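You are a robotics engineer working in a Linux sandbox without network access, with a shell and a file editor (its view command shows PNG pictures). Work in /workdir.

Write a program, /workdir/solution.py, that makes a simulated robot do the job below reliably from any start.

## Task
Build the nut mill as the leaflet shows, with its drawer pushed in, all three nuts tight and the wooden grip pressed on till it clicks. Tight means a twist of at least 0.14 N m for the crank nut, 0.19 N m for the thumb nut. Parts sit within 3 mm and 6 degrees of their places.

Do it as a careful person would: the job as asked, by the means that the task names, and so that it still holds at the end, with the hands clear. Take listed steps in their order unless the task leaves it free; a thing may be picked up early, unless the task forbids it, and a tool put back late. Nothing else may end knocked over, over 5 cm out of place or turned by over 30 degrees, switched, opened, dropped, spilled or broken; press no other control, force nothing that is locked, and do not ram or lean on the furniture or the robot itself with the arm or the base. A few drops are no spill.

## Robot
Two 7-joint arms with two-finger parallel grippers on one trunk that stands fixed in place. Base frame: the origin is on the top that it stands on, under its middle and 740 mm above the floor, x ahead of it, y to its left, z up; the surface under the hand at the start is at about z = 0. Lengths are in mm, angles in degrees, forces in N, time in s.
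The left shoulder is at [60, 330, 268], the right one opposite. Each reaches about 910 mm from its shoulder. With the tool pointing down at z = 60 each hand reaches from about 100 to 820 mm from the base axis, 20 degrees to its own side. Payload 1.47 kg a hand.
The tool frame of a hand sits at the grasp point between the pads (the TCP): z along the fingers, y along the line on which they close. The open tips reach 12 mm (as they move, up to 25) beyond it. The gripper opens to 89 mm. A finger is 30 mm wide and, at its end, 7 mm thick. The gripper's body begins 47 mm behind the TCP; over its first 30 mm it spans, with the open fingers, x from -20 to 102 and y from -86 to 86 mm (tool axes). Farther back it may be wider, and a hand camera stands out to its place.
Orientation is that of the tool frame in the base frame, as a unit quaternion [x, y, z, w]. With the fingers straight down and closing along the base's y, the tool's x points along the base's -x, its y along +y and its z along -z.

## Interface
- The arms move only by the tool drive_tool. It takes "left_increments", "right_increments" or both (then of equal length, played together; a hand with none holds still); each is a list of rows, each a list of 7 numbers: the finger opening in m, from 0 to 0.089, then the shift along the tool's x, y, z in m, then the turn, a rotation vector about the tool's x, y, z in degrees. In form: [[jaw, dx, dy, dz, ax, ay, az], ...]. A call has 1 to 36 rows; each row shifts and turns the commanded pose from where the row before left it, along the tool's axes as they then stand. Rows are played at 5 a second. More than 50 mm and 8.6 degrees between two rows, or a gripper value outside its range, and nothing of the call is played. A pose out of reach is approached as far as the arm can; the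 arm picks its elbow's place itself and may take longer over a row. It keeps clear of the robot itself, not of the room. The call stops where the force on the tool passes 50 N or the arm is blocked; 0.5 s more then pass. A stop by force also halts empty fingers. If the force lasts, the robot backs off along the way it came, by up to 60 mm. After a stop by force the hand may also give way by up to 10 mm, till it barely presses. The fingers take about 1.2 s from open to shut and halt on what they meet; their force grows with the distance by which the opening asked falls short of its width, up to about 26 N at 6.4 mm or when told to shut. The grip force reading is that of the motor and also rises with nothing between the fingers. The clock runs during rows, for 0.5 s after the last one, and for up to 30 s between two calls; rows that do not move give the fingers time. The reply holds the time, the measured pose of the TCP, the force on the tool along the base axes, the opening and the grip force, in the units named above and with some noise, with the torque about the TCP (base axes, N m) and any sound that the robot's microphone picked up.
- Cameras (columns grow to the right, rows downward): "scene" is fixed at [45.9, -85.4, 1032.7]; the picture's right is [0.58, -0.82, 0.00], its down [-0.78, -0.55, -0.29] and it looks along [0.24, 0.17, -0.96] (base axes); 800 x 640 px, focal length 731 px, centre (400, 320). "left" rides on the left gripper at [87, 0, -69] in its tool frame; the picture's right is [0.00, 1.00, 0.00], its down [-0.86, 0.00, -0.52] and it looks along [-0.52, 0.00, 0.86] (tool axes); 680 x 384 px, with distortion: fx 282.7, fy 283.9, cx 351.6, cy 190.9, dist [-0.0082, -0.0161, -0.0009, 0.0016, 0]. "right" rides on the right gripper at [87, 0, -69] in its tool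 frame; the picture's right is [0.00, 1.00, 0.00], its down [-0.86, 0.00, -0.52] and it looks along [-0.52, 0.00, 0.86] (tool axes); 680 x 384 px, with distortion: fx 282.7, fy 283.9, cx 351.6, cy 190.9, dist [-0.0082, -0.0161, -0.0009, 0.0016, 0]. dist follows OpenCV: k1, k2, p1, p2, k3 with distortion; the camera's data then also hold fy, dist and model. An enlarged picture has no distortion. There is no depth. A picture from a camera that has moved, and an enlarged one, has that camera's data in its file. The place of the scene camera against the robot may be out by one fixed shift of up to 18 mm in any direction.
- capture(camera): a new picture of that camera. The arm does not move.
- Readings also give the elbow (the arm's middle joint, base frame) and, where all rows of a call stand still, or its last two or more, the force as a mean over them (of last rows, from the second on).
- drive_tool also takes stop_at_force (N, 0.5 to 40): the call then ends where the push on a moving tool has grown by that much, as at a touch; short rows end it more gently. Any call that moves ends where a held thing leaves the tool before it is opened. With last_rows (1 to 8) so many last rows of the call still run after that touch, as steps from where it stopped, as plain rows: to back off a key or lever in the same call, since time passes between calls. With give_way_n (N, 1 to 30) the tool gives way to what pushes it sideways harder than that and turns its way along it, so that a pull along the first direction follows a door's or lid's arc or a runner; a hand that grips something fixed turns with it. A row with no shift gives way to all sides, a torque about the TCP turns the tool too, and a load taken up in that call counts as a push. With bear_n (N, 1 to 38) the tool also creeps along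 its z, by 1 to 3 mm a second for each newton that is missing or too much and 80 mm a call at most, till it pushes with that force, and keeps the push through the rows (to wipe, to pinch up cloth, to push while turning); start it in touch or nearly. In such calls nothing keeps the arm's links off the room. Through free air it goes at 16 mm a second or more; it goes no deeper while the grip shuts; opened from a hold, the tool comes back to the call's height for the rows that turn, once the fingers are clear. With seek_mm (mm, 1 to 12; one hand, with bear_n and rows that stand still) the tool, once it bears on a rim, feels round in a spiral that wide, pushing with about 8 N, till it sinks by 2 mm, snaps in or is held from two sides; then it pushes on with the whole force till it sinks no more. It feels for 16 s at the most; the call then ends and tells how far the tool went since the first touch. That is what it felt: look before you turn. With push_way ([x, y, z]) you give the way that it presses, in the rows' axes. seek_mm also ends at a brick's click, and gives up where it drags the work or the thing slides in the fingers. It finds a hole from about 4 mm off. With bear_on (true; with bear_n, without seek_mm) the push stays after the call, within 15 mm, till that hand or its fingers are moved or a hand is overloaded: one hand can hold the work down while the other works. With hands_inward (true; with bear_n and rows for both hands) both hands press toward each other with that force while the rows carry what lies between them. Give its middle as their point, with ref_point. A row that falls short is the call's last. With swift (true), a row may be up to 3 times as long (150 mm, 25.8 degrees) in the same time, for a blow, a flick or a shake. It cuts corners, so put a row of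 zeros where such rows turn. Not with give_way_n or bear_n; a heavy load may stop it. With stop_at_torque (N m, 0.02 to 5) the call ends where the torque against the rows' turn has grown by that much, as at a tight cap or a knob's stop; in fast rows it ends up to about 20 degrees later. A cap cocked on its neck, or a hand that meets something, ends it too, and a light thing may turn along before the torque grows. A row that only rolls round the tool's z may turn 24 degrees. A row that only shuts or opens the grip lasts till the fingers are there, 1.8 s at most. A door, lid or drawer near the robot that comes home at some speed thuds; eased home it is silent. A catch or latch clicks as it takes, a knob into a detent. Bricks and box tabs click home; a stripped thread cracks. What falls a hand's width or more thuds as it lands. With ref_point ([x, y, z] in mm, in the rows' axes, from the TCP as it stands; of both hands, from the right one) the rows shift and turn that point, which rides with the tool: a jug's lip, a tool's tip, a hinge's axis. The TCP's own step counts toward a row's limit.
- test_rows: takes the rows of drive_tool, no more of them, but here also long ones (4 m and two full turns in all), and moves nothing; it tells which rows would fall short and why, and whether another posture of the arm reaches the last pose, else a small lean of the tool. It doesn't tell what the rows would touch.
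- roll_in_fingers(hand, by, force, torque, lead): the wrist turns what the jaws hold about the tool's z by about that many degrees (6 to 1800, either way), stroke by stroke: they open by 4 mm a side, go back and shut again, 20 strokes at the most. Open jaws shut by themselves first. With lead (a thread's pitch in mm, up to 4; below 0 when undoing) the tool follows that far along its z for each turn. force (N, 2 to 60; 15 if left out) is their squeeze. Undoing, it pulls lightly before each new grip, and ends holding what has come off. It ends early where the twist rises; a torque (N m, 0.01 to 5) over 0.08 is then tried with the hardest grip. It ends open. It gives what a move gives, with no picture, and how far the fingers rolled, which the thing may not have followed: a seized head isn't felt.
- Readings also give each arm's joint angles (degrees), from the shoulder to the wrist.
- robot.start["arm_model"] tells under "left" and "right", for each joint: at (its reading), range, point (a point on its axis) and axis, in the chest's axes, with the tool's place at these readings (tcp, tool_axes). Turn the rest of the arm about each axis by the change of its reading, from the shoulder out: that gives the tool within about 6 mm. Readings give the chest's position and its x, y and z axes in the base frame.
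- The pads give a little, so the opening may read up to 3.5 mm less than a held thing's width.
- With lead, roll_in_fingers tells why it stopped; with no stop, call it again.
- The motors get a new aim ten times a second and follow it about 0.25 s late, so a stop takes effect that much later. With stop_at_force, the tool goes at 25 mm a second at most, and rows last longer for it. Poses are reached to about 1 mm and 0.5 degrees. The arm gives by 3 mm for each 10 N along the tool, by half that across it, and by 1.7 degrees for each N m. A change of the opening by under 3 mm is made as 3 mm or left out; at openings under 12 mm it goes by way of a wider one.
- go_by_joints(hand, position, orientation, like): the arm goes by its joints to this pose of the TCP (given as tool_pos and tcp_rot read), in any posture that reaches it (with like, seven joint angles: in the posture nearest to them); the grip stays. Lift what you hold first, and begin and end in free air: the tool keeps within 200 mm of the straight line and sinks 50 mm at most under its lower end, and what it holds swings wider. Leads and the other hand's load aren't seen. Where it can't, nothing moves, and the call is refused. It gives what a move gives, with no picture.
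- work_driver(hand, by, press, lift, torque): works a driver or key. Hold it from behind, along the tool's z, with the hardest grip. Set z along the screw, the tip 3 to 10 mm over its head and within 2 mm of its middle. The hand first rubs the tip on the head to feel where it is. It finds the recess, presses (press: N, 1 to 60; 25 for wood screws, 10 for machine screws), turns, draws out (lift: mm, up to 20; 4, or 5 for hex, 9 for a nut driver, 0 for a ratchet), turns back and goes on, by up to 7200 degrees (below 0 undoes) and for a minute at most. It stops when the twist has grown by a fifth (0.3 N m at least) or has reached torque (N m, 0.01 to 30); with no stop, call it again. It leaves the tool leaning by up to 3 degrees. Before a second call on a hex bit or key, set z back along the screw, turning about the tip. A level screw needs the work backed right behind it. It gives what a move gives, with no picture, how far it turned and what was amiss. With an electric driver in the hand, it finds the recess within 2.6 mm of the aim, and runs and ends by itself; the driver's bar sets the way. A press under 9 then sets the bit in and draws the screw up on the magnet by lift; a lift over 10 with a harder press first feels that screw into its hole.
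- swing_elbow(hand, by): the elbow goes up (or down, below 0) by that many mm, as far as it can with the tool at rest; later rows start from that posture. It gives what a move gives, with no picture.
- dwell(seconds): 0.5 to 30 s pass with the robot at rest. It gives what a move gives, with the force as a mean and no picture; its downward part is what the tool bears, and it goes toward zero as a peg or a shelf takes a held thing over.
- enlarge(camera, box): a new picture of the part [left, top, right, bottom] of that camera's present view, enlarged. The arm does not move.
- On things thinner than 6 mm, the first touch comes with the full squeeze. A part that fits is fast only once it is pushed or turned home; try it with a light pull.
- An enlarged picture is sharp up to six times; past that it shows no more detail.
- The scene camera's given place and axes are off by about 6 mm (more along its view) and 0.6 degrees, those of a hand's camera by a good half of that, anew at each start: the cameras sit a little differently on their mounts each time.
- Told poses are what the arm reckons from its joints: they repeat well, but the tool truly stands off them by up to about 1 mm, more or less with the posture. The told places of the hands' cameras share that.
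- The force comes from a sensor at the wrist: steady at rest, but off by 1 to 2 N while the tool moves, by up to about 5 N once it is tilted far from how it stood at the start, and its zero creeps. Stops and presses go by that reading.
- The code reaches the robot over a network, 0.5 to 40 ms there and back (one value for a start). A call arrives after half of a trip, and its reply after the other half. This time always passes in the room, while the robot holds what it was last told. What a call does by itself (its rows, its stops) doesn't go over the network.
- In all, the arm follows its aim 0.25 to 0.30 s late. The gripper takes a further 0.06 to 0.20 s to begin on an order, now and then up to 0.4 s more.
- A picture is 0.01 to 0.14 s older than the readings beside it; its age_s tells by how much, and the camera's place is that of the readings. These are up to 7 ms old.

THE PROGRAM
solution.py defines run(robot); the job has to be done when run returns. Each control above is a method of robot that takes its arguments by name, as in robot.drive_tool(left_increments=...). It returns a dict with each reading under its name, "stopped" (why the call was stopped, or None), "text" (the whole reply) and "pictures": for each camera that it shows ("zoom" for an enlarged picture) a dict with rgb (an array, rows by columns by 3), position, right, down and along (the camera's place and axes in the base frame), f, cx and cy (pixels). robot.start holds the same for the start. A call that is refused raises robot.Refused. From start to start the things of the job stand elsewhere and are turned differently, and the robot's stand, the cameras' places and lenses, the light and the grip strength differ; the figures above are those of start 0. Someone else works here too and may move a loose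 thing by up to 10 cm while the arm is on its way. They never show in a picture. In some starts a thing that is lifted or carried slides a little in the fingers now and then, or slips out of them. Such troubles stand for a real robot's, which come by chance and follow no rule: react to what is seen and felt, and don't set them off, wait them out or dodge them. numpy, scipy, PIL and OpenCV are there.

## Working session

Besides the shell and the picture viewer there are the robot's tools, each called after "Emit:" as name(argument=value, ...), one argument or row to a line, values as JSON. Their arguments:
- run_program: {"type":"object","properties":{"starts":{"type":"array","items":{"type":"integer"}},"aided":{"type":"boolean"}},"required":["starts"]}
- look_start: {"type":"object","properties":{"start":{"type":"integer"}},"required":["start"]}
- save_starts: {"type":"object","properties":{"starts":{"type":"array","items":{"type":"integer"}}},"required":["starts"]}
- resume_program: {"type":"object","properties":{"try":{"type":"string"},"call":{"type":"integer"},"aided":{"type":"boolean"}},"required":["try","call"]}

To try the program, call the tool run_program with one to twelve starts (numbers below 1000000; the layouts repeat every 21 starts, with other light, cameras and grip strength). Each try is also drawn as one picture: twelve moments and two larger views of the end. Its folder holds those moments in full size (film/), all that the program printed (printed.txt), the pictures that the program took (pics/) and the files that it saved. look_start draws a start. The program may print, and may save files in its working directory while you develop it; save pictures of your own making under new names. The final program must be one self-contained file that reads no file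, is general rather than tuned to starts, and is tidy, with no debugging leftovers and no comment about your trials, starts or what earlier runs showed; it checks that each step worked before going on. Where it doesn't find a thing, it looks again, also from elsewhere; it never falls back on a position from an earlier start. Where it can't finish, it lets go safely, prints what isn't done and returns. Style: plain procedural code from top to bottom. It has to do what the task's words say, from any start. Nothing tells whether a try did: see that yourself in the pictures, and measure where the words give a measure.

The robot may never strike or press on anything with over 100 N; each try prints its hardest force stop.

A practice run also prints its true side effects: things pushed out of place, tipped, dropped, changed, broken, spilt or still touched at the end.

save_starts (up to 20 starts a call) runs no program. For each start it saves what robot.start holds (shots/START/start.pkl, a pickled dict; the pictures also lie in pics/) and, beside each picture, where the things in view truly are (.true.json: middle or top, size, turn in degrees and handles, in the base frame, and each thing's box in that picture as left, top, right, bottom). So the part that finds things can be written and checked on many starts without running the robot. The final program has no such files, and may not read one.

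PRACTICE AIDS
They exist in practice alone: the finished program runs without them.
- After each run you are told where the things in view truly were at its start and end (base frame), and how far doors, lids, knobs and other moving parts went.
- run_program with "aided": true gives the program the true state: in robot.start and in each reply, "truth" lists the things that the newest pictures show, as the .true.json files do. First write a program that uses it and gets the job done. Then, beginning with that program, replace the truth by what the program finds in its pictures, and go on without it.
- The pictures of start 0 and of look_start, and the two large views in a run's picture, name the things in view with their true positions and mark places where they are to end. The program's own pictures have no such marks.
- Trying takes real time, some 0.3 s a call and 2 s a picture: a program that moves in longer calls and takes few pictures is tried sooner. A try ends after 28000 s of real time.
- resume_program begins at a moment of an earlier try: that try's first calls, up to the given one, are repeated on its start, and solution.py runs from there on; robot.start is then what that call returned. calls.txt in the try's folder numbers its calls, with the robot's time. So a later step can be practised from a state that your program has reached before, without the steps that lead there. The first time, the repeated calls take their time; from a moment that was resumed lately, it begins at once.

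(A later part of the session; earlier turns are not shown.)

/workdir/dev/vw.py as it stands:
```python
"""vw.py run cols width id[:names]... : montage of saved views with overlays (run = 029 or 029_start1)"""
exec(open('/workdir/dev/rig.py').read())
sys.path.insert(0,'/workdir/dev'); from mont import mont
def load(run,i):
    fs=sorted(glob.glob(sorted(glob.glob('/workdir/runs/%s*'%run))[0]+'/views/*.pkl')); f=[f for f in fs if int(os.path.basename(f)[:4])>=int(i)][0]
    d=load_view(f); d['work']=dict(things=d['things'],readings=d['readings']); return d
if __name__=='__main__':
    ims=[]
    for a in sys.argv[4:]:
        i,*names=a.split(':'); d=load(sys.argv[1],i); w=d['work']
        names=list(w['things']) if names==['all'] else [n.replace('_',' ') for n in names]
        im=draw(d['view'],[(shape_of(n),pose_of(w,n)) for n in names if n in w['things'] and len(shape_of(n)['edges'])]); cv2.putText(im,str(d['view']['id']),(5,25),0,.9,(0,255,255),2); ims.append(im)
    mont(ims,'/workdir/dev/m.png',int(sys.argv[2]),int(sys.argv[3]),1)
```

Emit:
run_program(
  starts=[32,33,34,35,38,39,40],
  aided=true,
)

```text
start 32: the program ran to its end; ended at 76 s after 87 calls; force stops 0; side effects: none; picture: runs/039_start32/film.png
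truly, at the start (base frame, mm): mill body middle [400.0, 72.0, 73.0], turned -109.0 degrees; meal drawer middle [287.0, -100.0, 19.0], turned -86.0 degrees; burr ring middle [95.0, 227.0, 12.0], turned -2.0 degrees; cone shaft middle [481.0, -166.0, 73.0], turned -84.0 degrees; brass hopper middle [490.0, 270.0, 26.0], turned 4.0 degrees; bridge bar middle [436.0, -171.0, 23.0], turned -84.0 degrees; nylon bush middle [283.0, 182.0, 5.0], turned -1.0 degrees; knurled collar middle [104.0, -255.0, 8.0], turned -91.0 degrees; crank arm middle [169.0, -257.0, 16.0], turned -106.0 degrees; long spacer middle [416.0, 225.0, 30.0], turned 175.0 degrees; long spacer middle [421.0, 389.0, 30.0], turned -123.0 degrees; wooden grip middle [286.0, -214.0, 12.0], turned 130.0 degrees; crank nut middle [148.0, -151.0, 9.0], turned 162.0 degrees; thumb nut middle [212.0, 258.0, 9.0], turned -155.0 degrees; thumb nut middle [564.0, -199.0, 9.0], turned -168.0 degrees; parts board middle [439.0, -171.0, 9.0], turned -84.0 degrees
truly, at the end (base frame, mm): mill body middle [400.0, 72.0, 73.0], turned -109.0 degrees; meal drawer middle [287.0, -100.0, 19.0], turned -86.0 degrees; burr ring middle [95.0, 227.0, 12.0], turned -2.0 degrees; cone shaft middle [481.0, -166.0, 73.0], turned -84.0 degrees; brass hopper middle [490.0, 270.0, 26.0], turned 4.0 degrees; bridge bar middle [436.0, -171.0, 23.0], turned -84.0 degrees; nylon bush middle [283.0, 182.0, 5.0], turned -1.0 degrees; knurled collar middle [104.0, -255.0, 8.0], turned -91.0 degrees; crank arm middle [169.0, -257.0, 16.0], turned -106.0 degrees; long spacer middle [416.0, 225.0, 30.0], turned 175.0 degrees; long spacer middle [421.0, 389.0, 30.0], turned -123.0 degrees; wooden grip middle [286.0, -214.0, 12.0],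 turned 130.0 degrees; crank nut middle [148.0, -151.0, 9.0], turned 162.0 degrees; thumb nut middle [212.0, 258.0, 9.0], turned -155.0 degrees; thumb nut middle [564.0, -199.0, 9.0], turned -168.0 degrees; kulfi mould middle [321.0, -530.0, 43.0], turned 90.0 degrees
missing [] off {'collar': 2.6, 'crank': 4.5} cpu 53

start 33: the program ran to its end; ended at 71 s after 97 calls; force stops 0; side effects: none; picture: runs/039_start33/film.png
truly, at the start (base frame, mm): mill body middle [438.0, 413.0, 73.0], turned -175.0 degrees; meal drawer middle [101.0, 644.0, 19.0], turned 50.0 degrees; burr ring middle [404.0, 675.0, 12.0], turned -117.0 degrees; cone shaft middle [490.0, 235.0, 73.0], turned -90.0 degrees; brass hopper middle [368.0, 799.0, 26.0], turned 118.0 degrees; bridge bar middle [445.0, 235.0, 23.0], turned -90.0 degrees; nylon bush middle [242.0, 450.0, 5.0], turned -144.0 degrees; knurled collar middle [212.0, 312.0, 8.0], turned 50.0 degrees; crank arm middle [286.0, 344.0, 16.0], turned -81.0 degrees; long spacer middle [236.0, 555.0, 30.0], turned -97.0 degrees; long spacer middle [643.0, 733.0, 30.0], turned -2.0 degrees; wooden grip middle [264.0, 501.0, 12.0], turned -40.0 degrees; crank nut middle [251.0, 194.0, 9.0], turned -71.0 degrees; thumb nut middle [284.0, 88.0, 9.0], turned -148.0 degrees; thumb nut middle [293.0, 238.0, 9.0], turned 78.0 degrees; kulfi mould middle [321.0, 26.0, 43.0], turned 90.0 degrees
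truly, at the end (base frame, mm): mill body middle [438.0, 413.0, 73.0], turned -175.0 degrees; meal drawer middle [101.0, 644.0, 19.0], turned 50.0 degrees; burr ring middle [404.0, 675.0, 12.0], turned -117.0 degrees; cone shaft middle [490.0, 235.0, 73.0], turned -90.0 degrees; brass hopper middle [368.0, 799.0, 26.0], turned 118.0 degrees; bridge bar middle [445.0, 235.0, 23.0], turned -90.0 degrees; nylon bush middle [242.0, 450.0, 5.0], turned -144.0 degrees; knurled collar middle [212.0, 312.0, 8.0], turned 50.0 degrees; crank arm middle [286.0, 344.0, 16.0], turned -81.0 degrees; long spacer middle [236.0, 555.0, 30.0], turned -97.0 degrees; long spacer middle [643.0, 733.0, 30.0], turned -2.0 degrees; wooden grip middle [264.0, 501.0, 12.0], turned -40.0 degrees; crank nut middle [251.0, 194.0, 9.0], turned -71.0 degrees; thumb nut middle [284.0, 88.0, 9.0], turned -148.0 degrees; thumb nut middle [293.0, 238.0, 9.0], turned 78.0 degrees; leaflet middle [646.0, 446.0, 135.0], turned -91.0 degrees
missing [] off {} cpu 59

start 34: the program ran to its end; ended at 69 s after 86 calls; force stops 0; side effects: none; picture: runs/039_start34/film.png
truly, at the start (base frame, mm): mill body middle [482.0, 381.0, 73.0], turned -179.0 degrees; meal drawer middle [198.0, 110.0, 19.0], turned -149.0 degrees; burr ring middle [394.0, 0.0, 12.0], turned -9.0 degrees; cone shaft middle [491.0, -143.0, 73.0], turned -72.0 degrees; brass hopper middle [316.0, 379.0, 26.0], turned -10.0 degrees; bridge bar middle [448.0, -157.0, 23.0], turned -72.0 degrees; nylon bush middle [123.0, -135.0, 5.0], turned 3.0 degrees; knurled collar middle [306.0, -30.0, 8.0], turned 20.0 degrees; crank arm middle [187.0, -50.0, 16.0], turned 178.0 degrees; long spacer middle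 [505.0, 26.0, 30.0], turned 133.0 degrees; long spacer middle [429.0, 91.0, 30.0], turned -126.0 degrees; wooden grip middle [236.0, -120.0, 12.0], turned 86.0 degrees; crank nut middle [199.0, -283.0, 9.0], turned 89.0 degrees; thumb nut middle [477.0, 107.0, 9.0], turned 115.0 degrees; thumb nut middle [207.0, -225.0, 9.0], turned 137.0 degrees; parts board middle [451.0, -156.0, 9.0], turned -72.0 degrees
truly, at the end (base frame, mm): mill body middle [482.0, 381.0, 73.0], turned -179.0 degrees; meal drawer middle [198.0, 110.0, 19.0], turned -149.0 degrees; burr ring middle [394.0, 0.0, 12.0], turned -9.0 degrees; cone shaft middle [491.0, -143.0, 73.0], turned -72.0 degrees; brass hopper middle [316.0, 379.0, 26.0], turned -10.0 degrees; bridge bar middle [448.0, -157.0, 23.0], turned -72.0 degrees; nylon bush middle [123.0, -135.0, 5.0], turned 3.0 degrees; knurled collar middle [306.0, -30.0, 8.0], turned 20.0 degrees; crank arm middle [187.0, -50.0, 16.0], turned 178.0 degrees; long spacer middle [505.0, 26.0, 30.0], turned 133.0 degrees; long spacer middle [429.0, 91.0, 30.0], turned -126.0 degrees; wooden grip middle [236.0, -120.0, 12.0], turned 86.0 degrees; crank nut middle [199.0, -283.0, 9.0], turned 89.0 degrees; thumb nut middle [477.0, 107.0, 9.0], turned 115.0 degrees; thumb nut middle [207.0, -225.0, 9.0], turned 137.0 degrees; kulfi mould middle [321.0, -530.0, 43.0], turned 90.0 degrees
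missing [] off {} cpu 51

start 35: the program ran to its end; ended at 72 s after 85 calls; force stops 0; side effects: none; picture: runs/039_start35/film.png
truly, at the start (base frame, mm): mill body middle [275.0, 472.0, 73.0], turned -172.0 degrees; meal drawer middle [174.0, 698.0, 19.0], turned 88.0 degrees; burr ring middle [219.0, 836.0, 12.0], turned -99.0 degrees; cone shaft middle [440.0, 285.0, 73.0], turned -90.0 degrees; brass hopper middle [374.0, 683.0, 26.0], turned 92.0 degrees; bridge bar middle [395.0, 285.0, 23.0], turned -90.0 degrees; nylon bush middle [282.0, 660.0, 5.0], turned 22.0 degrees; knurled collar middle [259.0, 278.0, 8.0], turned 159.0 degrees; crank arm middle [330.0, 123.0, 18.0], turned 82.0 degrees; long spacer middle [375.0, 765.0, 30.0], turned -74.0 degrees; long spacer middle [287.0, 577.0, 30.0], turned -6.0 degrees; wooden grip middle [75.0, 431.0, 12.0], turned 98.0 degrees; crank nut middle [170.0, 161.0, 9.0], turned -20.0 degrees; thumb nut middle [124.0, 483.0, 9.0], turned 136.0 degrees; thumb nut middle [283.0, 193.0, 9.0], turned 178.0 degrees; six-hole deck middle [414.0, 52.0, 11.0], turned -91.0 degrees
truly, at the end (base frame, mm): mill body middle [275.0, 472.0, 73.0], turned -172.0 degrees; meal drawer middle [174.0, 698.0, 19.0], turned 88.0 degrees; burr ring middle [219.0, 836.0, 12.0], turned -99.0 degrees; cone shaft middle [440.0, 285.0, 73.0], turned -90.0 degrees; brass hopper middle [374.0, 683.0, 26.0], turned 92.0 degrees; bridge bar middle [395.0, 285.0, 23.0], turned -90.0 degrees; nylon bush middle [282.0, 660.0, 5.0], turned 22.0 degrees; knurled collar middle [259.0, 278.0, 8.0], turned 159.0 degrees; crank arm middle [330.0, 123.0, 18.0], turned 82.0 degrees; long spacer middle [375.0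, 765.0, 30.0], turned -74.0 degrees; long spacer middle [287.0, 577.0, 30.0], turned -6.0 degrees; wooden grip middle [75.0, 431.0, 12.0], turned 98.0 degrees; crank nut middle [170.0, 161.0, 9.0], turned -20.0 degrees; thumb nut middle [124.0, 483.0, 9.0], turned 136.0 degrees; thumb nut middle [283.0, 193.0, 9.0], turned 178.0 degrees; bamboo stick middle [378.0, -455.0, 74.0], turned 90.0 degrees
missing [] off {} cpu 53

start 38: the program ran to its end; ended at 110 s after 98 calls; force stops 0; side effects: none; picture: runs/039_start38/film.png
truly, at the start (base frame, mm): mill body middle [325.0, 81.0, 73.0], turned -38.0 degrees; meal drawer middle [494.0, 40.0, 19.0], turned 168.0 degrees; burr ring middle [174.0, 118.0, 12.0], turned 103.0 degrees; cone shaft middle [498.0, -185.0, 73.0], turned -92.0 degrees; brass hopper middle [618.0, 326.0, 26.0], turned -118.0 degrees; bridge bar middle [453.0, -183.0, 23.0], turned -92.0 degrees; nylon bush middle [201.0, -233.0, 5.0], turned -62.0 degrees; knurled collar middle [144.0, -149.0, 8.0], turned -88.0 degrees; crank arm middle [181.0, -27.0, 28.0], turned 84.0 degrees; long spacer middle [394.0, 346.0, 30.0], turned 158.0 degrees; long spacer middle [435.0, 246.0, 30.0], turned -110.0 degrees; wooden grip middle [271.0, -47.0, 12.0], turned 125.0 degrees; thumb nut middle [311.0, -128.0, 9.0], turned 81.0 degrees; thumb nut middle [155.0, -100.0, 9.0], turned -144.0 degrees; parts board middle [456.0, -183.0, 9.0], turned -92.0 degrees; kulfi mould middle [321.0, -374.0, 43.0], turned 90.0 degrees
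truly, at the end (base frame, mm): mill body middle [325.0, 81.0, 73.0], turned -38.0 degrees; meal drawer middle [494.0, 40.0, 19.0], turned 168.0 degrees; burr ring middle [174.0, 118.0, 12.0], turned 103.0 degrees; cone shaft middle [498.0, -185.0, 73.0], turned -92.0 degrees; brass hopper middle [618.0, 326.0, 26.0], turned -118.0 degrees; bridge bar middle [453.0, -183.0, 23.0], turned -92.0 degrees; nylon bush middle [201.0, -233.0, 5.0], turned -62.0 degrees; knurled collar middle [144.0, -149.0, 8.0], turned -88.0 degrees; crank arm middle [181.0, -27.0, 28.0], turned 84.0 degrees; long spacer middle [394.0, 346.0, 30.0], turned 158.0 degrees; long spacer middle [435.0, 246.0, 30.0], turned -110.0 degrees; wooden grip middle [271.0, -47.0, 12.0], turned 125.0 degrees; thumb nut middle [311.0, -128.0, 9.0], turned 81.0 degrees; thumb nut middle [155.0, -100.0, 9.0], turned -144.0 degrees; kulfi mould middle [243.0, -452.0, 43.0], turned 90.0 degrees; kulfi mould middle [243.0, -530.0, 43.0], turned 90.0 degrees
missing ['crank nut'] off {} cpu 59

start 39: the program ran to its end; ended at 74 s after 93 calls; force stops 0; side effects: none; picture: runs/039_start39/film.png
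truly, at the start (base frame, mm): mill body middle [235.0, 47.0, 73.0], turned 160.0 degrees; meal drawer middle [210.0, 456.0, 19.0], turned 168.0 degrees; burr ring middle [423.0, 429.0, 12.0], turned -138.0 degrees; cone shaft middle [461.0, 27.0, 73.0], turned -88.0 degrees; brass hopper middle [423.0, 572.0, 26.0], turned 110.0 degrees; bridge bar middle [416.0, 26.0, 23.0], turned -88.0 degrees; nylon bush middle [318.0, 262.0, 5.0], turned -52.0 degrees; knurled collar middle [179.0, 348.0, 8.0], turned 2.0 degrees; crank arm middle [173.0, -82.0, 16.0], turned 3.0 degrees; long spacer middle [356.0, 338.0, 30.0], turned 171.0 degrees; long spacer middle [311.0, 552.0, 30.0], turned 154.0 degrees; wooden grip middle [383.0, 194.0, 12.0], turned 28.0 degrees; crank nut middle [520.0, -46.0, 9.0], turned -74.0 degrees; thumb nut middle [148.0, 236.0, 9.0], turned 136.0 degrees; thumb nut middle [245.0, -89.0, 9.0], turned -71.0 degrees; leaflet middle [617.0, 207.0, 135.0], turned -88.0 degrees
truly, at the end (base frame, mm): mill body middle [235.0, 47.0, 73.0], turned 160.0 degrees; meal drawer middle [210.0, 456.0, 19.0], turned 168.0 degrees; burr ring middle [423.0, 429.0, 12.0], turned -138.0 degrees; cone shaft middle [461.0, 27.0, 73.0], turned -88.0 degrees; brass hopper middle [423.0, 572.0, 26.0], turned 110.0 degrees; bridge bar middle [416.0, 26.0, 23.0], turned -88.0 degrees; nylon bush middle [318.0, 262.0, 5.0], turned -52.0 degrees; knurled collar middle [179.0, 348.0, 8.0], turned 2.0 degrees; crank arm middle [173.0, -82.0, 16.0], turned 3.0 degrees; long spacer middle [356.0, 338.0, 30.0], turned 171.0 degrees; long spacer middle [311.0, 552.0, 30.0], turned 154.0 degrees; wooden grip middle [383.0, 194.0, 12.0], turned 28.0 degrees; crank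 nut middle [520.0, -46.0, 9.0], turned -74.0 degrees; thumb nut middle [148.0, 236.0, 9.0], turned 136.0 degrees; thumb nut middle [245.0, -89.0, 9.0], turned -71.0 degrees; kulfi mould middle [321.0, -330.0, 43.0], turned 90.0 degrees
missing [] off {'crank nut': 2.7} cpu 57

start 40: the program ran to its end; ended at 71 s after 82 calls; force stops 0; side effects: none; picture: runs/039_start40/film.png
truly, at the start (base frame, mm): mill body middle [396.0, 230.0, 73.0], turned 88.0 degrees; meal drawer middle [122.0, 163.0, 19.0], turned -147.0 degrees; burr ring middle [277.0, 75.0, 12.0], turned -131.0 degrees; cone shaft middle [482.0, -35.0, 73.0], turned -84.0 degrees; brass hopper middle [240.0, 473.0, 26.0], turned 162.0 degrees; bridge bar middle [438.0, -40.0, 23.0], turned -84.0 degrees; nylon bush middle [249.0, 144.0, 5.0], turned -143.0 degrees; knurled collar middle [505.0, 114.0, 8.0], turned -174.0 degrees; crank arm middle [363.0, -56.0, 16.0], turned 94.0 degrees; long spacer middle [549.0, 485.0, 30.0], turned 103.0 degrees; long spacer middle [364.0, 90.0, 30.0], turned 119.0 degrees; crank nut middle [277.0, -40.0, 9.0], turned 45.0 degrees; thumb nut middle [194.0, -36.0, 9.0], turned -81.0 degrees; thumb nut middle [273.0, 242.0, 9.0], turned -29.0 degrees; parts board middle [441.0, -39.0, 9.0], turned -84.0 degrees; leaflet middle [646.0, 146.0, 135.0], turned -93.0 degrees
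truly, at the end (base frame, mm): mill body middle [396.0, 230.0, 73.0], turned 88.0 degrees; meal drawer middle [122.0, 163.0, 19.0], turned -147.0 degrees; burr ring middle [277.0, 75.0, 12.0], turned -131.0 degrees; cone shaft middle [482.0, -35.0, 73.0], turned -84.0 degrees; brass hopper middle [240.0, 473.0, 26.0], turned 162.0 degrees; bridge bar middle [438.0, -40.0, 23.0], turned -84.0 degrees; nylon bush middle [249.0, 144.0, 5.0], turned -143.0 degrees; knurled collar middle [505.0, 114.0, 8.0], turned -174.0 degrees; crank arm middle [363.0, -56.0, 16.0], turned 94.0 degrees; long spacer middle [549.0, 485.0, 30.0], turned 103.0 degrees; long spacer middle [364.0, 90.0, 30.0], turned 119.0 degrees; wooden grip middle [251.0, -202.0, 12.0], turned 98.0 degrees; crank nut middle [277.0, -40.0, 9.0], turned 45.0 degrees; thumb nut middle [194.0, -36.0, 9.0], turned -81.0 degrees; thumb nut middle [273.0, 242.0, 9.0], turned -29.0 degrees; kulfi mould middle [321.0, -352.0, 43.0], turned 90.0 degrees
missing [] off {} cpu 51
```

```bash
cd /workdir; cat /tmp/a.txt; (for s in 32 33 34 35; do python dev/dry.py 039_start$s survey; done > /tmp/b.txt 2>&1 &);  for s in 38 39 40; do python dev/dry.py 039_start$s survey; done; cat /tmp/b.txt; grep -h 'lens\|found body' runs/03[89]*/log.txt | cut -c1-200
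```

```text
038_start22 OK missing [] sim 461 cpu 47 moved ['bush', 'collar', 'crank'] drags 0 noroute 4 slow [] []
038_start25 OK missing [] sim 496 cpu 42 moved ['spacer', 'ring', 'bush'] drags 4 noroute 0 slow [] []
038_start26 OK missing [] sim 503 cpu 53 moved ['ring', 'spacer', 'hopper'] drags 3 noroute 1 slow ['drawer 17'] []
At 214 s: there is no place to set the bar down.
At 386 s: the crank nut is not to be seen.
At 387 s: the crank nut is not to be seen.
039_start38 FAILED fitting the crank nut missing ['crank nut'] sim 388 cpu 264 moved ['crank', 'grip', 'bar'] drags 0 noroute 30 slow ['bar 145', 'bush 82'] []
At 196 s: there is no place to set the thumb nut 1 down.
039_start39 OK missing [] sim 481 cpu 71 moved ['thumb', 'thumb', 'collar'] drags 0 noroute 32 slow ['thumb nut 1 46'] []
039_start40 OK missing [] sim 479 cpu 25 moved ['drawer', 'crank', 'grip'] drags 3 noroute 1 slow [] []
039_start32 OK missing [] sim 527 cpu 73 moved ['bush', 'ring', 'thumb', 'thumb', 'collar', 'crank'] drags 0 noroute 5 slow [] []
At 126 s: no hand can take the spacer 2.
At 130 s: no hand can take the spacer 2.
039_start33 FAILED fitting the spacer 2 missing [] sim 135 cpu 233 moved [] drags 0 noroute 340 slow ['spacer 2 120', 'spacer 2 105'] []
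039_start34 OK missing [] sim 468 cpu 40 moved ['crank'] drags 3 noroute 7 slow [] ['   WALL guard [ 58.1  49.1  38.8  28.4  18.8  10.6   3.6  -2.4  -7.5 -11.8 -11.7]']
   found body [397.3  69.7   0. ] y90.3 t0.0 0.33
   lens [  -0.8  -39.9 -105.8] [   0.2  -37.  -100.9] body [399.6  69.2   0. ] y-89.6 t0.0 table [  -55. -1000.   750.   535.]
   found body [453.4 486.3   0. ] y96.7 t0.0 0.23
   lens [  -1.5  -42.  -100.3] [  -0.   -42.7 -106.8] body [454.6 489.2   0. ] y96.9 t0.0 table [ -65. -750.  760.  965.]
   found body [444.5 497.    0. ] y100.3 t0.0 0.28
   lens [   1.8  -39.4 -100.7] [   1.8  -37.4 -102.8] body [443.6 494.9   0. ] y100.6 t0.0 table [ -55. -710.  760.  930.]
   found body [403.3 346.1  -0. ] y88.7 t0.0 0.19
   lens [  -2.6  -39.1 -102.4] [   2.1  -37.8 -102.2] body [403.2 348.7  -0. ] y-92.0 t0.0 table [ -65. -805.  755.  830.]
   found body [249.3 478.3   0. ] y23.5 t0.0 0.11
   lens [  -2.3  -39.7 -107.5] [  -1.6  -35.2 -106.8] body [236.8 474.8   0. ] y-157.2 t0.0 table [-100. -765.  700.  865.]
   found body [346.3  57.5  -0. ] y160.0 t0.0 0.27
   lens [   0.6  -36.8 -106.2] [   0.7  -37.7 -103.3] body [346.2  57.5  -0. ] y-20.3 t0.0 table [  -50. -1000.   750.   520.]
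   found body [448.  166.2  -0. ] y95.8 t0.0 0.17
   lens [  -0.4  -35.4 -105.4] [   2.3  -39.1 -105.7] body [444.5 172.3  -0. ] y-83.9 t0.0 table [ -50. -995.  750.  620.]
   found body [395.3  71.5   0. ] y70.3 t0.0 0.31
   lens [  -1.6  -41.7 -104.8] [  -1.9  -35.  -107.3] body [399.2  71.2   0. ] y-109.7 t0.0 table [  -65. -1000.   755.   520.]
   found body [438.8 411.9   0. ] y4.8 t0.0 0.35
   lens [  -1.6  -38.4 -102.4] [   2.4  -37.9 -109. ] body [438.3 413.4   0. ] y-175.2 t0.0 table [ -50. -720.  745.  915.]
   found body [482.5 381.1  -0. ] y0.9 t0.0 0.26
   lens [   0.4  -39.  -104.8] [  -1.5  -39.2 -109.3] body [482.2 381.9  -0. ] y-179.1 t0.0 table [  -50. -1000.   745.   515.]
   found body [278.7 473.8  -0. ] y8.6 t0.0 0.33
   lens [   0.3  -35.5 -100.5] [  -1.   -37.5 -100.4] body [275.3 472.2  -0. ] y-171.5 t0.0 table [-100. -665.  700.  970.]
   found body [322.7  84.3   0. ] y142.6 t0.0 0.24
   lens [   1.9  -41.8 -101.6] [  2.2 -38.9 -95.5] body [324.7  80.9   0. ] y-37.4 t0.0 table [  -60. -1000.   755.   545.]
   found body [237.6  44.9  -0. ] y159.6 t0.0 0.26
   lens [  -2.2  -38.6 -104.3] [   1.8  -37.7 -108.1] body [235.1  45.8  -0. ] y159.5 t0.0 table [ -45. -890.  750.  715.]
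   found body [397.4 225.    0. ] y88.5 t0.0 0.23
   lens [  -2.5  -38.3 -101. ] [   3.5  -40.  -104.6] body [395.9 229.4   0. ] y88.1 t0.0 table [  -55. -1000.   750.   620.]
```

```bash
cd /workdir && sleep 20; cat /tmp/a.txt | tail -n +4; ps aux | grep dry.py | head -3; cat /tmp/b.txt | tail -2; ls runs/038_start28/views | head -30; python dev/vw.py 038_start28 3 520 $(ls runs/038_start28/views | cut -c1-4 | tail -9 | sed 's/$/:body/')
```

```text
038_start27 OK missing [] sim 499 cpu 50 moved ['ring', 'spacer', 'crank', 'bar', 'thumb', 'bush'] drags 0 noroute 0 slow [] []
038_start28 OK missing [] sim 490 cpu 42 moved ['bar', 'crank'] drags 3 noroute 1 slow [] []
038_start29 OK missing [] sim 392 cpu 26 moved [] drags 0 noroute 1 slow [] []
At 228 s: the thumb nut 2 is not to be seen.
At 232 s: the thumb nut 2 is not to be seen.
038_start30 FAILED fitting the thumb nut 2 missing ['thumb nut 2'] sim 235 cpu 21 moved ['spacer', 'ring'] drags 0 noroute 1 slow [] []
agent     7958  0.0  0.0   4320  2696 ?        S    06:29   0:00 grep dry.py
039_start34 OK missing [] sim 468 cpu 40 moved ['crank'] drags 3 noroute 7 slow [] ['   WALL guard [ 58.1  49.1  38.8  28.4  18.8  10.6   3.6  -2.4  -7.5 -11.8 -11.7]']
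039_start35 OK missing [] sim 496 cpu 32 moved ['hopper', 'thumb', 'crank', 'grip'] drags 2 noroute 0 slow [] []
0005w.pkl
0010w.pkl
0016w.pkl
0023w.pkl
0029w.pkl
0035w.pkl
0042w.pkl
0048w.pkl
0054w.pkl
0060w.pkl
0066w.pkl
0072w.pkl
0075.pkl
0077.pkl
0079.pkl
0081.pkl
0083.pkl
0085.pkl
```

View /workdir/dev/m.png

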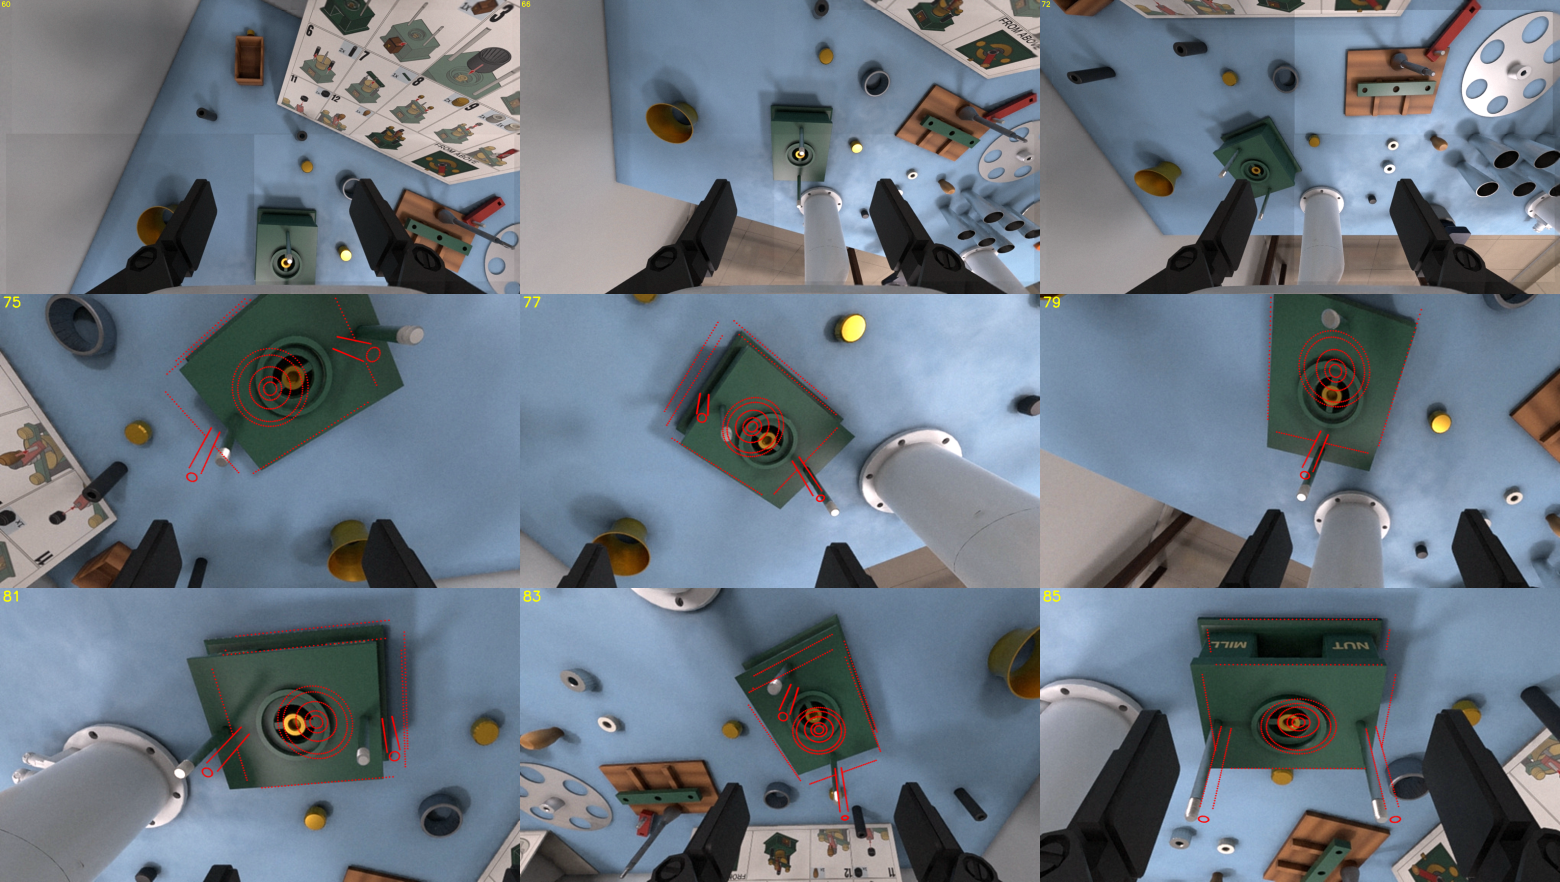

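```bash
cd /workdir
awk '/STEP bar/{f=1} f' dev/dry/039_start38.txt | head -40 | cut -c1-150 | uniq -c; echo; awk '/STEP thumb nut 1/{f=1} f' dev/dry/039_start39.txt | cut -c1-150 | awk 'NR<8 || !/no route/' | head -20; echo; awk '/STEP spacer 2/{f=1} f' dev/dry/039_start33.txt | head -12 | cut -c1-150; echo; grep -B6 -A3 WALL dev/dry/039_start34.txt | cut -c1-150
```

```text
      1 STEP bar 263 MB 99
      1 #272 gripped bar t213 [ 453.5 -183.3   44.3] h88 F 0 op 24.0 cpu18
      1    no route left [343.  104.7 223.3] y-37.4 t180.0
      1    no route left [306.5  57.1 223.3] y-37.4 t180.0
      1    no route left [306.5  57.1 223.3] y142.6 t180.0
      1    no route left [354.1  20.6 223.3] y142.6 t180.0
      1    no route left [455.  205.   56.3] y-30.0 t180.0
      1    no route left [455.  205.   56.3] y-0.0 t180.0
      1    no route left [455.  270.   56.3] y-0.0 t180.0
      1    no route left [455.  270.   56.3] y-30.0 t180.0
      1    no route left [480.  315.   56.3] y-0.0 t180.0
      1    no route left [480.  315.   56.3] y-30.0 t180.0
      1    no route left [430.  325.   56.3] y-0.0 t180.0
      1    no route left [430.  325.   56.3] y-30.0 t180.0
      1    no route left [525.  340.   56.3] y-0.0 t180.0
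      1    no route left [525.  340.   56.3] y30.0 t180.0
      1    no route left [575.  350.   56.3] y-0.0 t180.0
      1    no route left [575.  350.   56.3] y30.0 t180.0
      1    no route left [460.  365.   56.3] y-0.0 t180.0
      1    no route left [460.  365.   56.3] y30.0 t180.0
      1    no route left [405.  370.   56.3] y-0.0 t180.0
      1    no route left [405.  370.   56.3] y30.0 t180.0
      1 MISHAP there is no place to set the bar down
      1 STEP make_safe 273 MB 99
      1 #282 set down bar short -4.0 t227 [455.  205.   22.3] h-30 F 0 op 24.0 cpu164
      1 STEP bar 284 MB 99
      1 #289 gripped bar t233 [455.  205.   26.3] h-30 F 0 op 24.000000000000007 cpu164
      1    peek [ -0. -30.  -6.]
      1 #296 down bar short -2.0 t242 [324.7  80.9 148.3] h-37 F 0 op 24.000000000000007 cpu166
      1 STEP thumb nut 1 298 MB 99
      1 #307 gripped thumb nut 1 t254 [ 155.7 -100.1   28.7] h-105 F 0 op 25.42444294592154 cpu167
      1    peek [ -0.   0. -40.]
      1 #317 down thumb nut 1 short -2.0 t265 [278.7 116.1 170.7] h53 F 0 op 25.42444294592154 cpu169
      1 #318 rolled [ 52.7 -29.   -8.1 153.8  -4.8  55.1 -49.1] t269 [278.7 116.1 170.2] h-97 F 0 op 38.0 cpu169
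      1 #320 rolled [ 52.7 -29.   -8.2 153.8  -4.8  55.  -49.1] t278 [278.7 116.1 169.7] h-97 F 0 op 38.0 cpu169
      1 STEP thumb nut 2 322 MB 99
      1 #329 gripped thumb nut 2 t288 [ 311.7 -127.9   28.7] h-30 F 0 op 25.5 cpu169
      1    peek [  0.   0. -40.]
      1 #336 down thumb nut 2 short -2.0 t293 [370.8  45.6 170.7] h23 F 0 op 25.5 cpu171
      1 #337 rolled [ 48.9  -5.   -6.3 132.6  -0.7  52.4 -84.4] t298 [370.8  45.6 170.2] h-127 F 0 op 38.0 cpu171

STEP thumb nut 1 241 MB 96
#252 gripped thumb nut 1 t195 [229.1 -85.6  30.6] h165 F 0 op 25.496976283900977 cpu16
   no route left [321.3 189.4  60.6] y15.0 t143.0
   no route left [321.3 180.6  60.6] y-15.0 t143.0
   no route left [454.4 213.7  60.6] y-75.0 t143.0
   no route left [454.4 246.3  60.6] y75.0 t143.0
   no route left [394.4 286.3  60.6] y75.0 t143.0
MISHAP there is no place to set the thumb nut 1 down
STEP make_safe 253 MB 99
#263 set down thumb nut 1 short -4.0 t213 [321.3 189.4  26.6] h15 F 0 op 25.496976283900977 cpu56
STEP thumb nut 1 265 MB 99
#271 gripped thumb nut 1 t221 [305.  185.   28.7] h-30 F 0 op 25.487905852690837 cpu56
   peek [ -0.  -0. -40.]
#278 down thumb nut 1 short -2.0 t228 [289.4  25.5 170.7] h10 F 0 op 25.487905852690837 cpu57
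#279 rolled [ 69.  -13.2 -15.5 140.4  -4.4  52.4 -84. ] t232 [289.4  25.5 170.2] h-140 F 0 op 38.0 cpu57
#281 rolled [ 68.9 -13.1 -15.5 140.4  -4.4  52.3 -84. ] t241 [289.4  25.5 169.7] h-140 F 0 op 38.0 cpu57
STEP thumb nut 2 283 MB 99
#290 gripped thumb nut 2 t251 [151.7 233.5  33.2] h-30 F 0 op 25.5 cpu58
#297 set down thumb nut 2 short -4.0 t258 [287.1 193.8  29.2] h-30 F 0 op 25.5 cpu59
#304 gripped thumb nut 2 t265 [285.  195.   28.7] h-30 F 0 op 25.5 cpu59

STEP spacer 2 200 MB 94
   no route left [643.8 733.9 109.7] y90.0 t180.0
   no route left [643.8 733.9 109.7] y75.0 t180.0
   no route left [643.8 733.9 109.7] y60.0 t180.0
   no route left [643.8 733.9 109.7] y105.0 t180.0
   no route left [643.8 733.9 109.7] y120.0 t180.0
   no route left [643.8 733.9 109.7] y45.0 t180.0
   no route left [643.8 733.9 109.7] y135.0 t180.0
   no route left [643.8 733.9 109.7] y150.0 t180.0
   no route left [643.8 733.9 109.7] y165.0 t180.0
   no route left [643.8 733.9 109.7] y-165.0 t180.0
   no route left [643.8 733.9 109.7] y90.0 t180.0

#113 dragged -0.0 t45 [424.8 290.4 104.9] h11 F 0 op 0.0 cpu2
   plan [] to [478.4 312.4  -0. ] y-157.7 t0.0 blockers []
#125 gripped drawer t57 [188.5 125.4  36.3] h-59 F 0 op 54.60000000000007 cpu3
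   peek [-0. -0. -6.]
#136 drawer short -0.0 t75 [449.  384.1  48.8] h-68 F 0 op 54.60000000000007 cpu3
#143 pushed [  0. -86.  46.] y90.0 t180.0 t86 [445.8 392.   46. ] h-68 F 0 op 0.0 cpu3
   WALL guard [ 58.1  49.1  38.8  28.4  18.8  10.6   3.6  -2.4  -7.5 -11.8 -11.7]
   drawer at [  0.  -19.5  10. ] y-0.0 t0.0
STEP ring 146 MB 94
#155 gripped ring t99 [394.6  -0.5  33.7] h-60 F 0 op 47.97075969691661 cpu4
```

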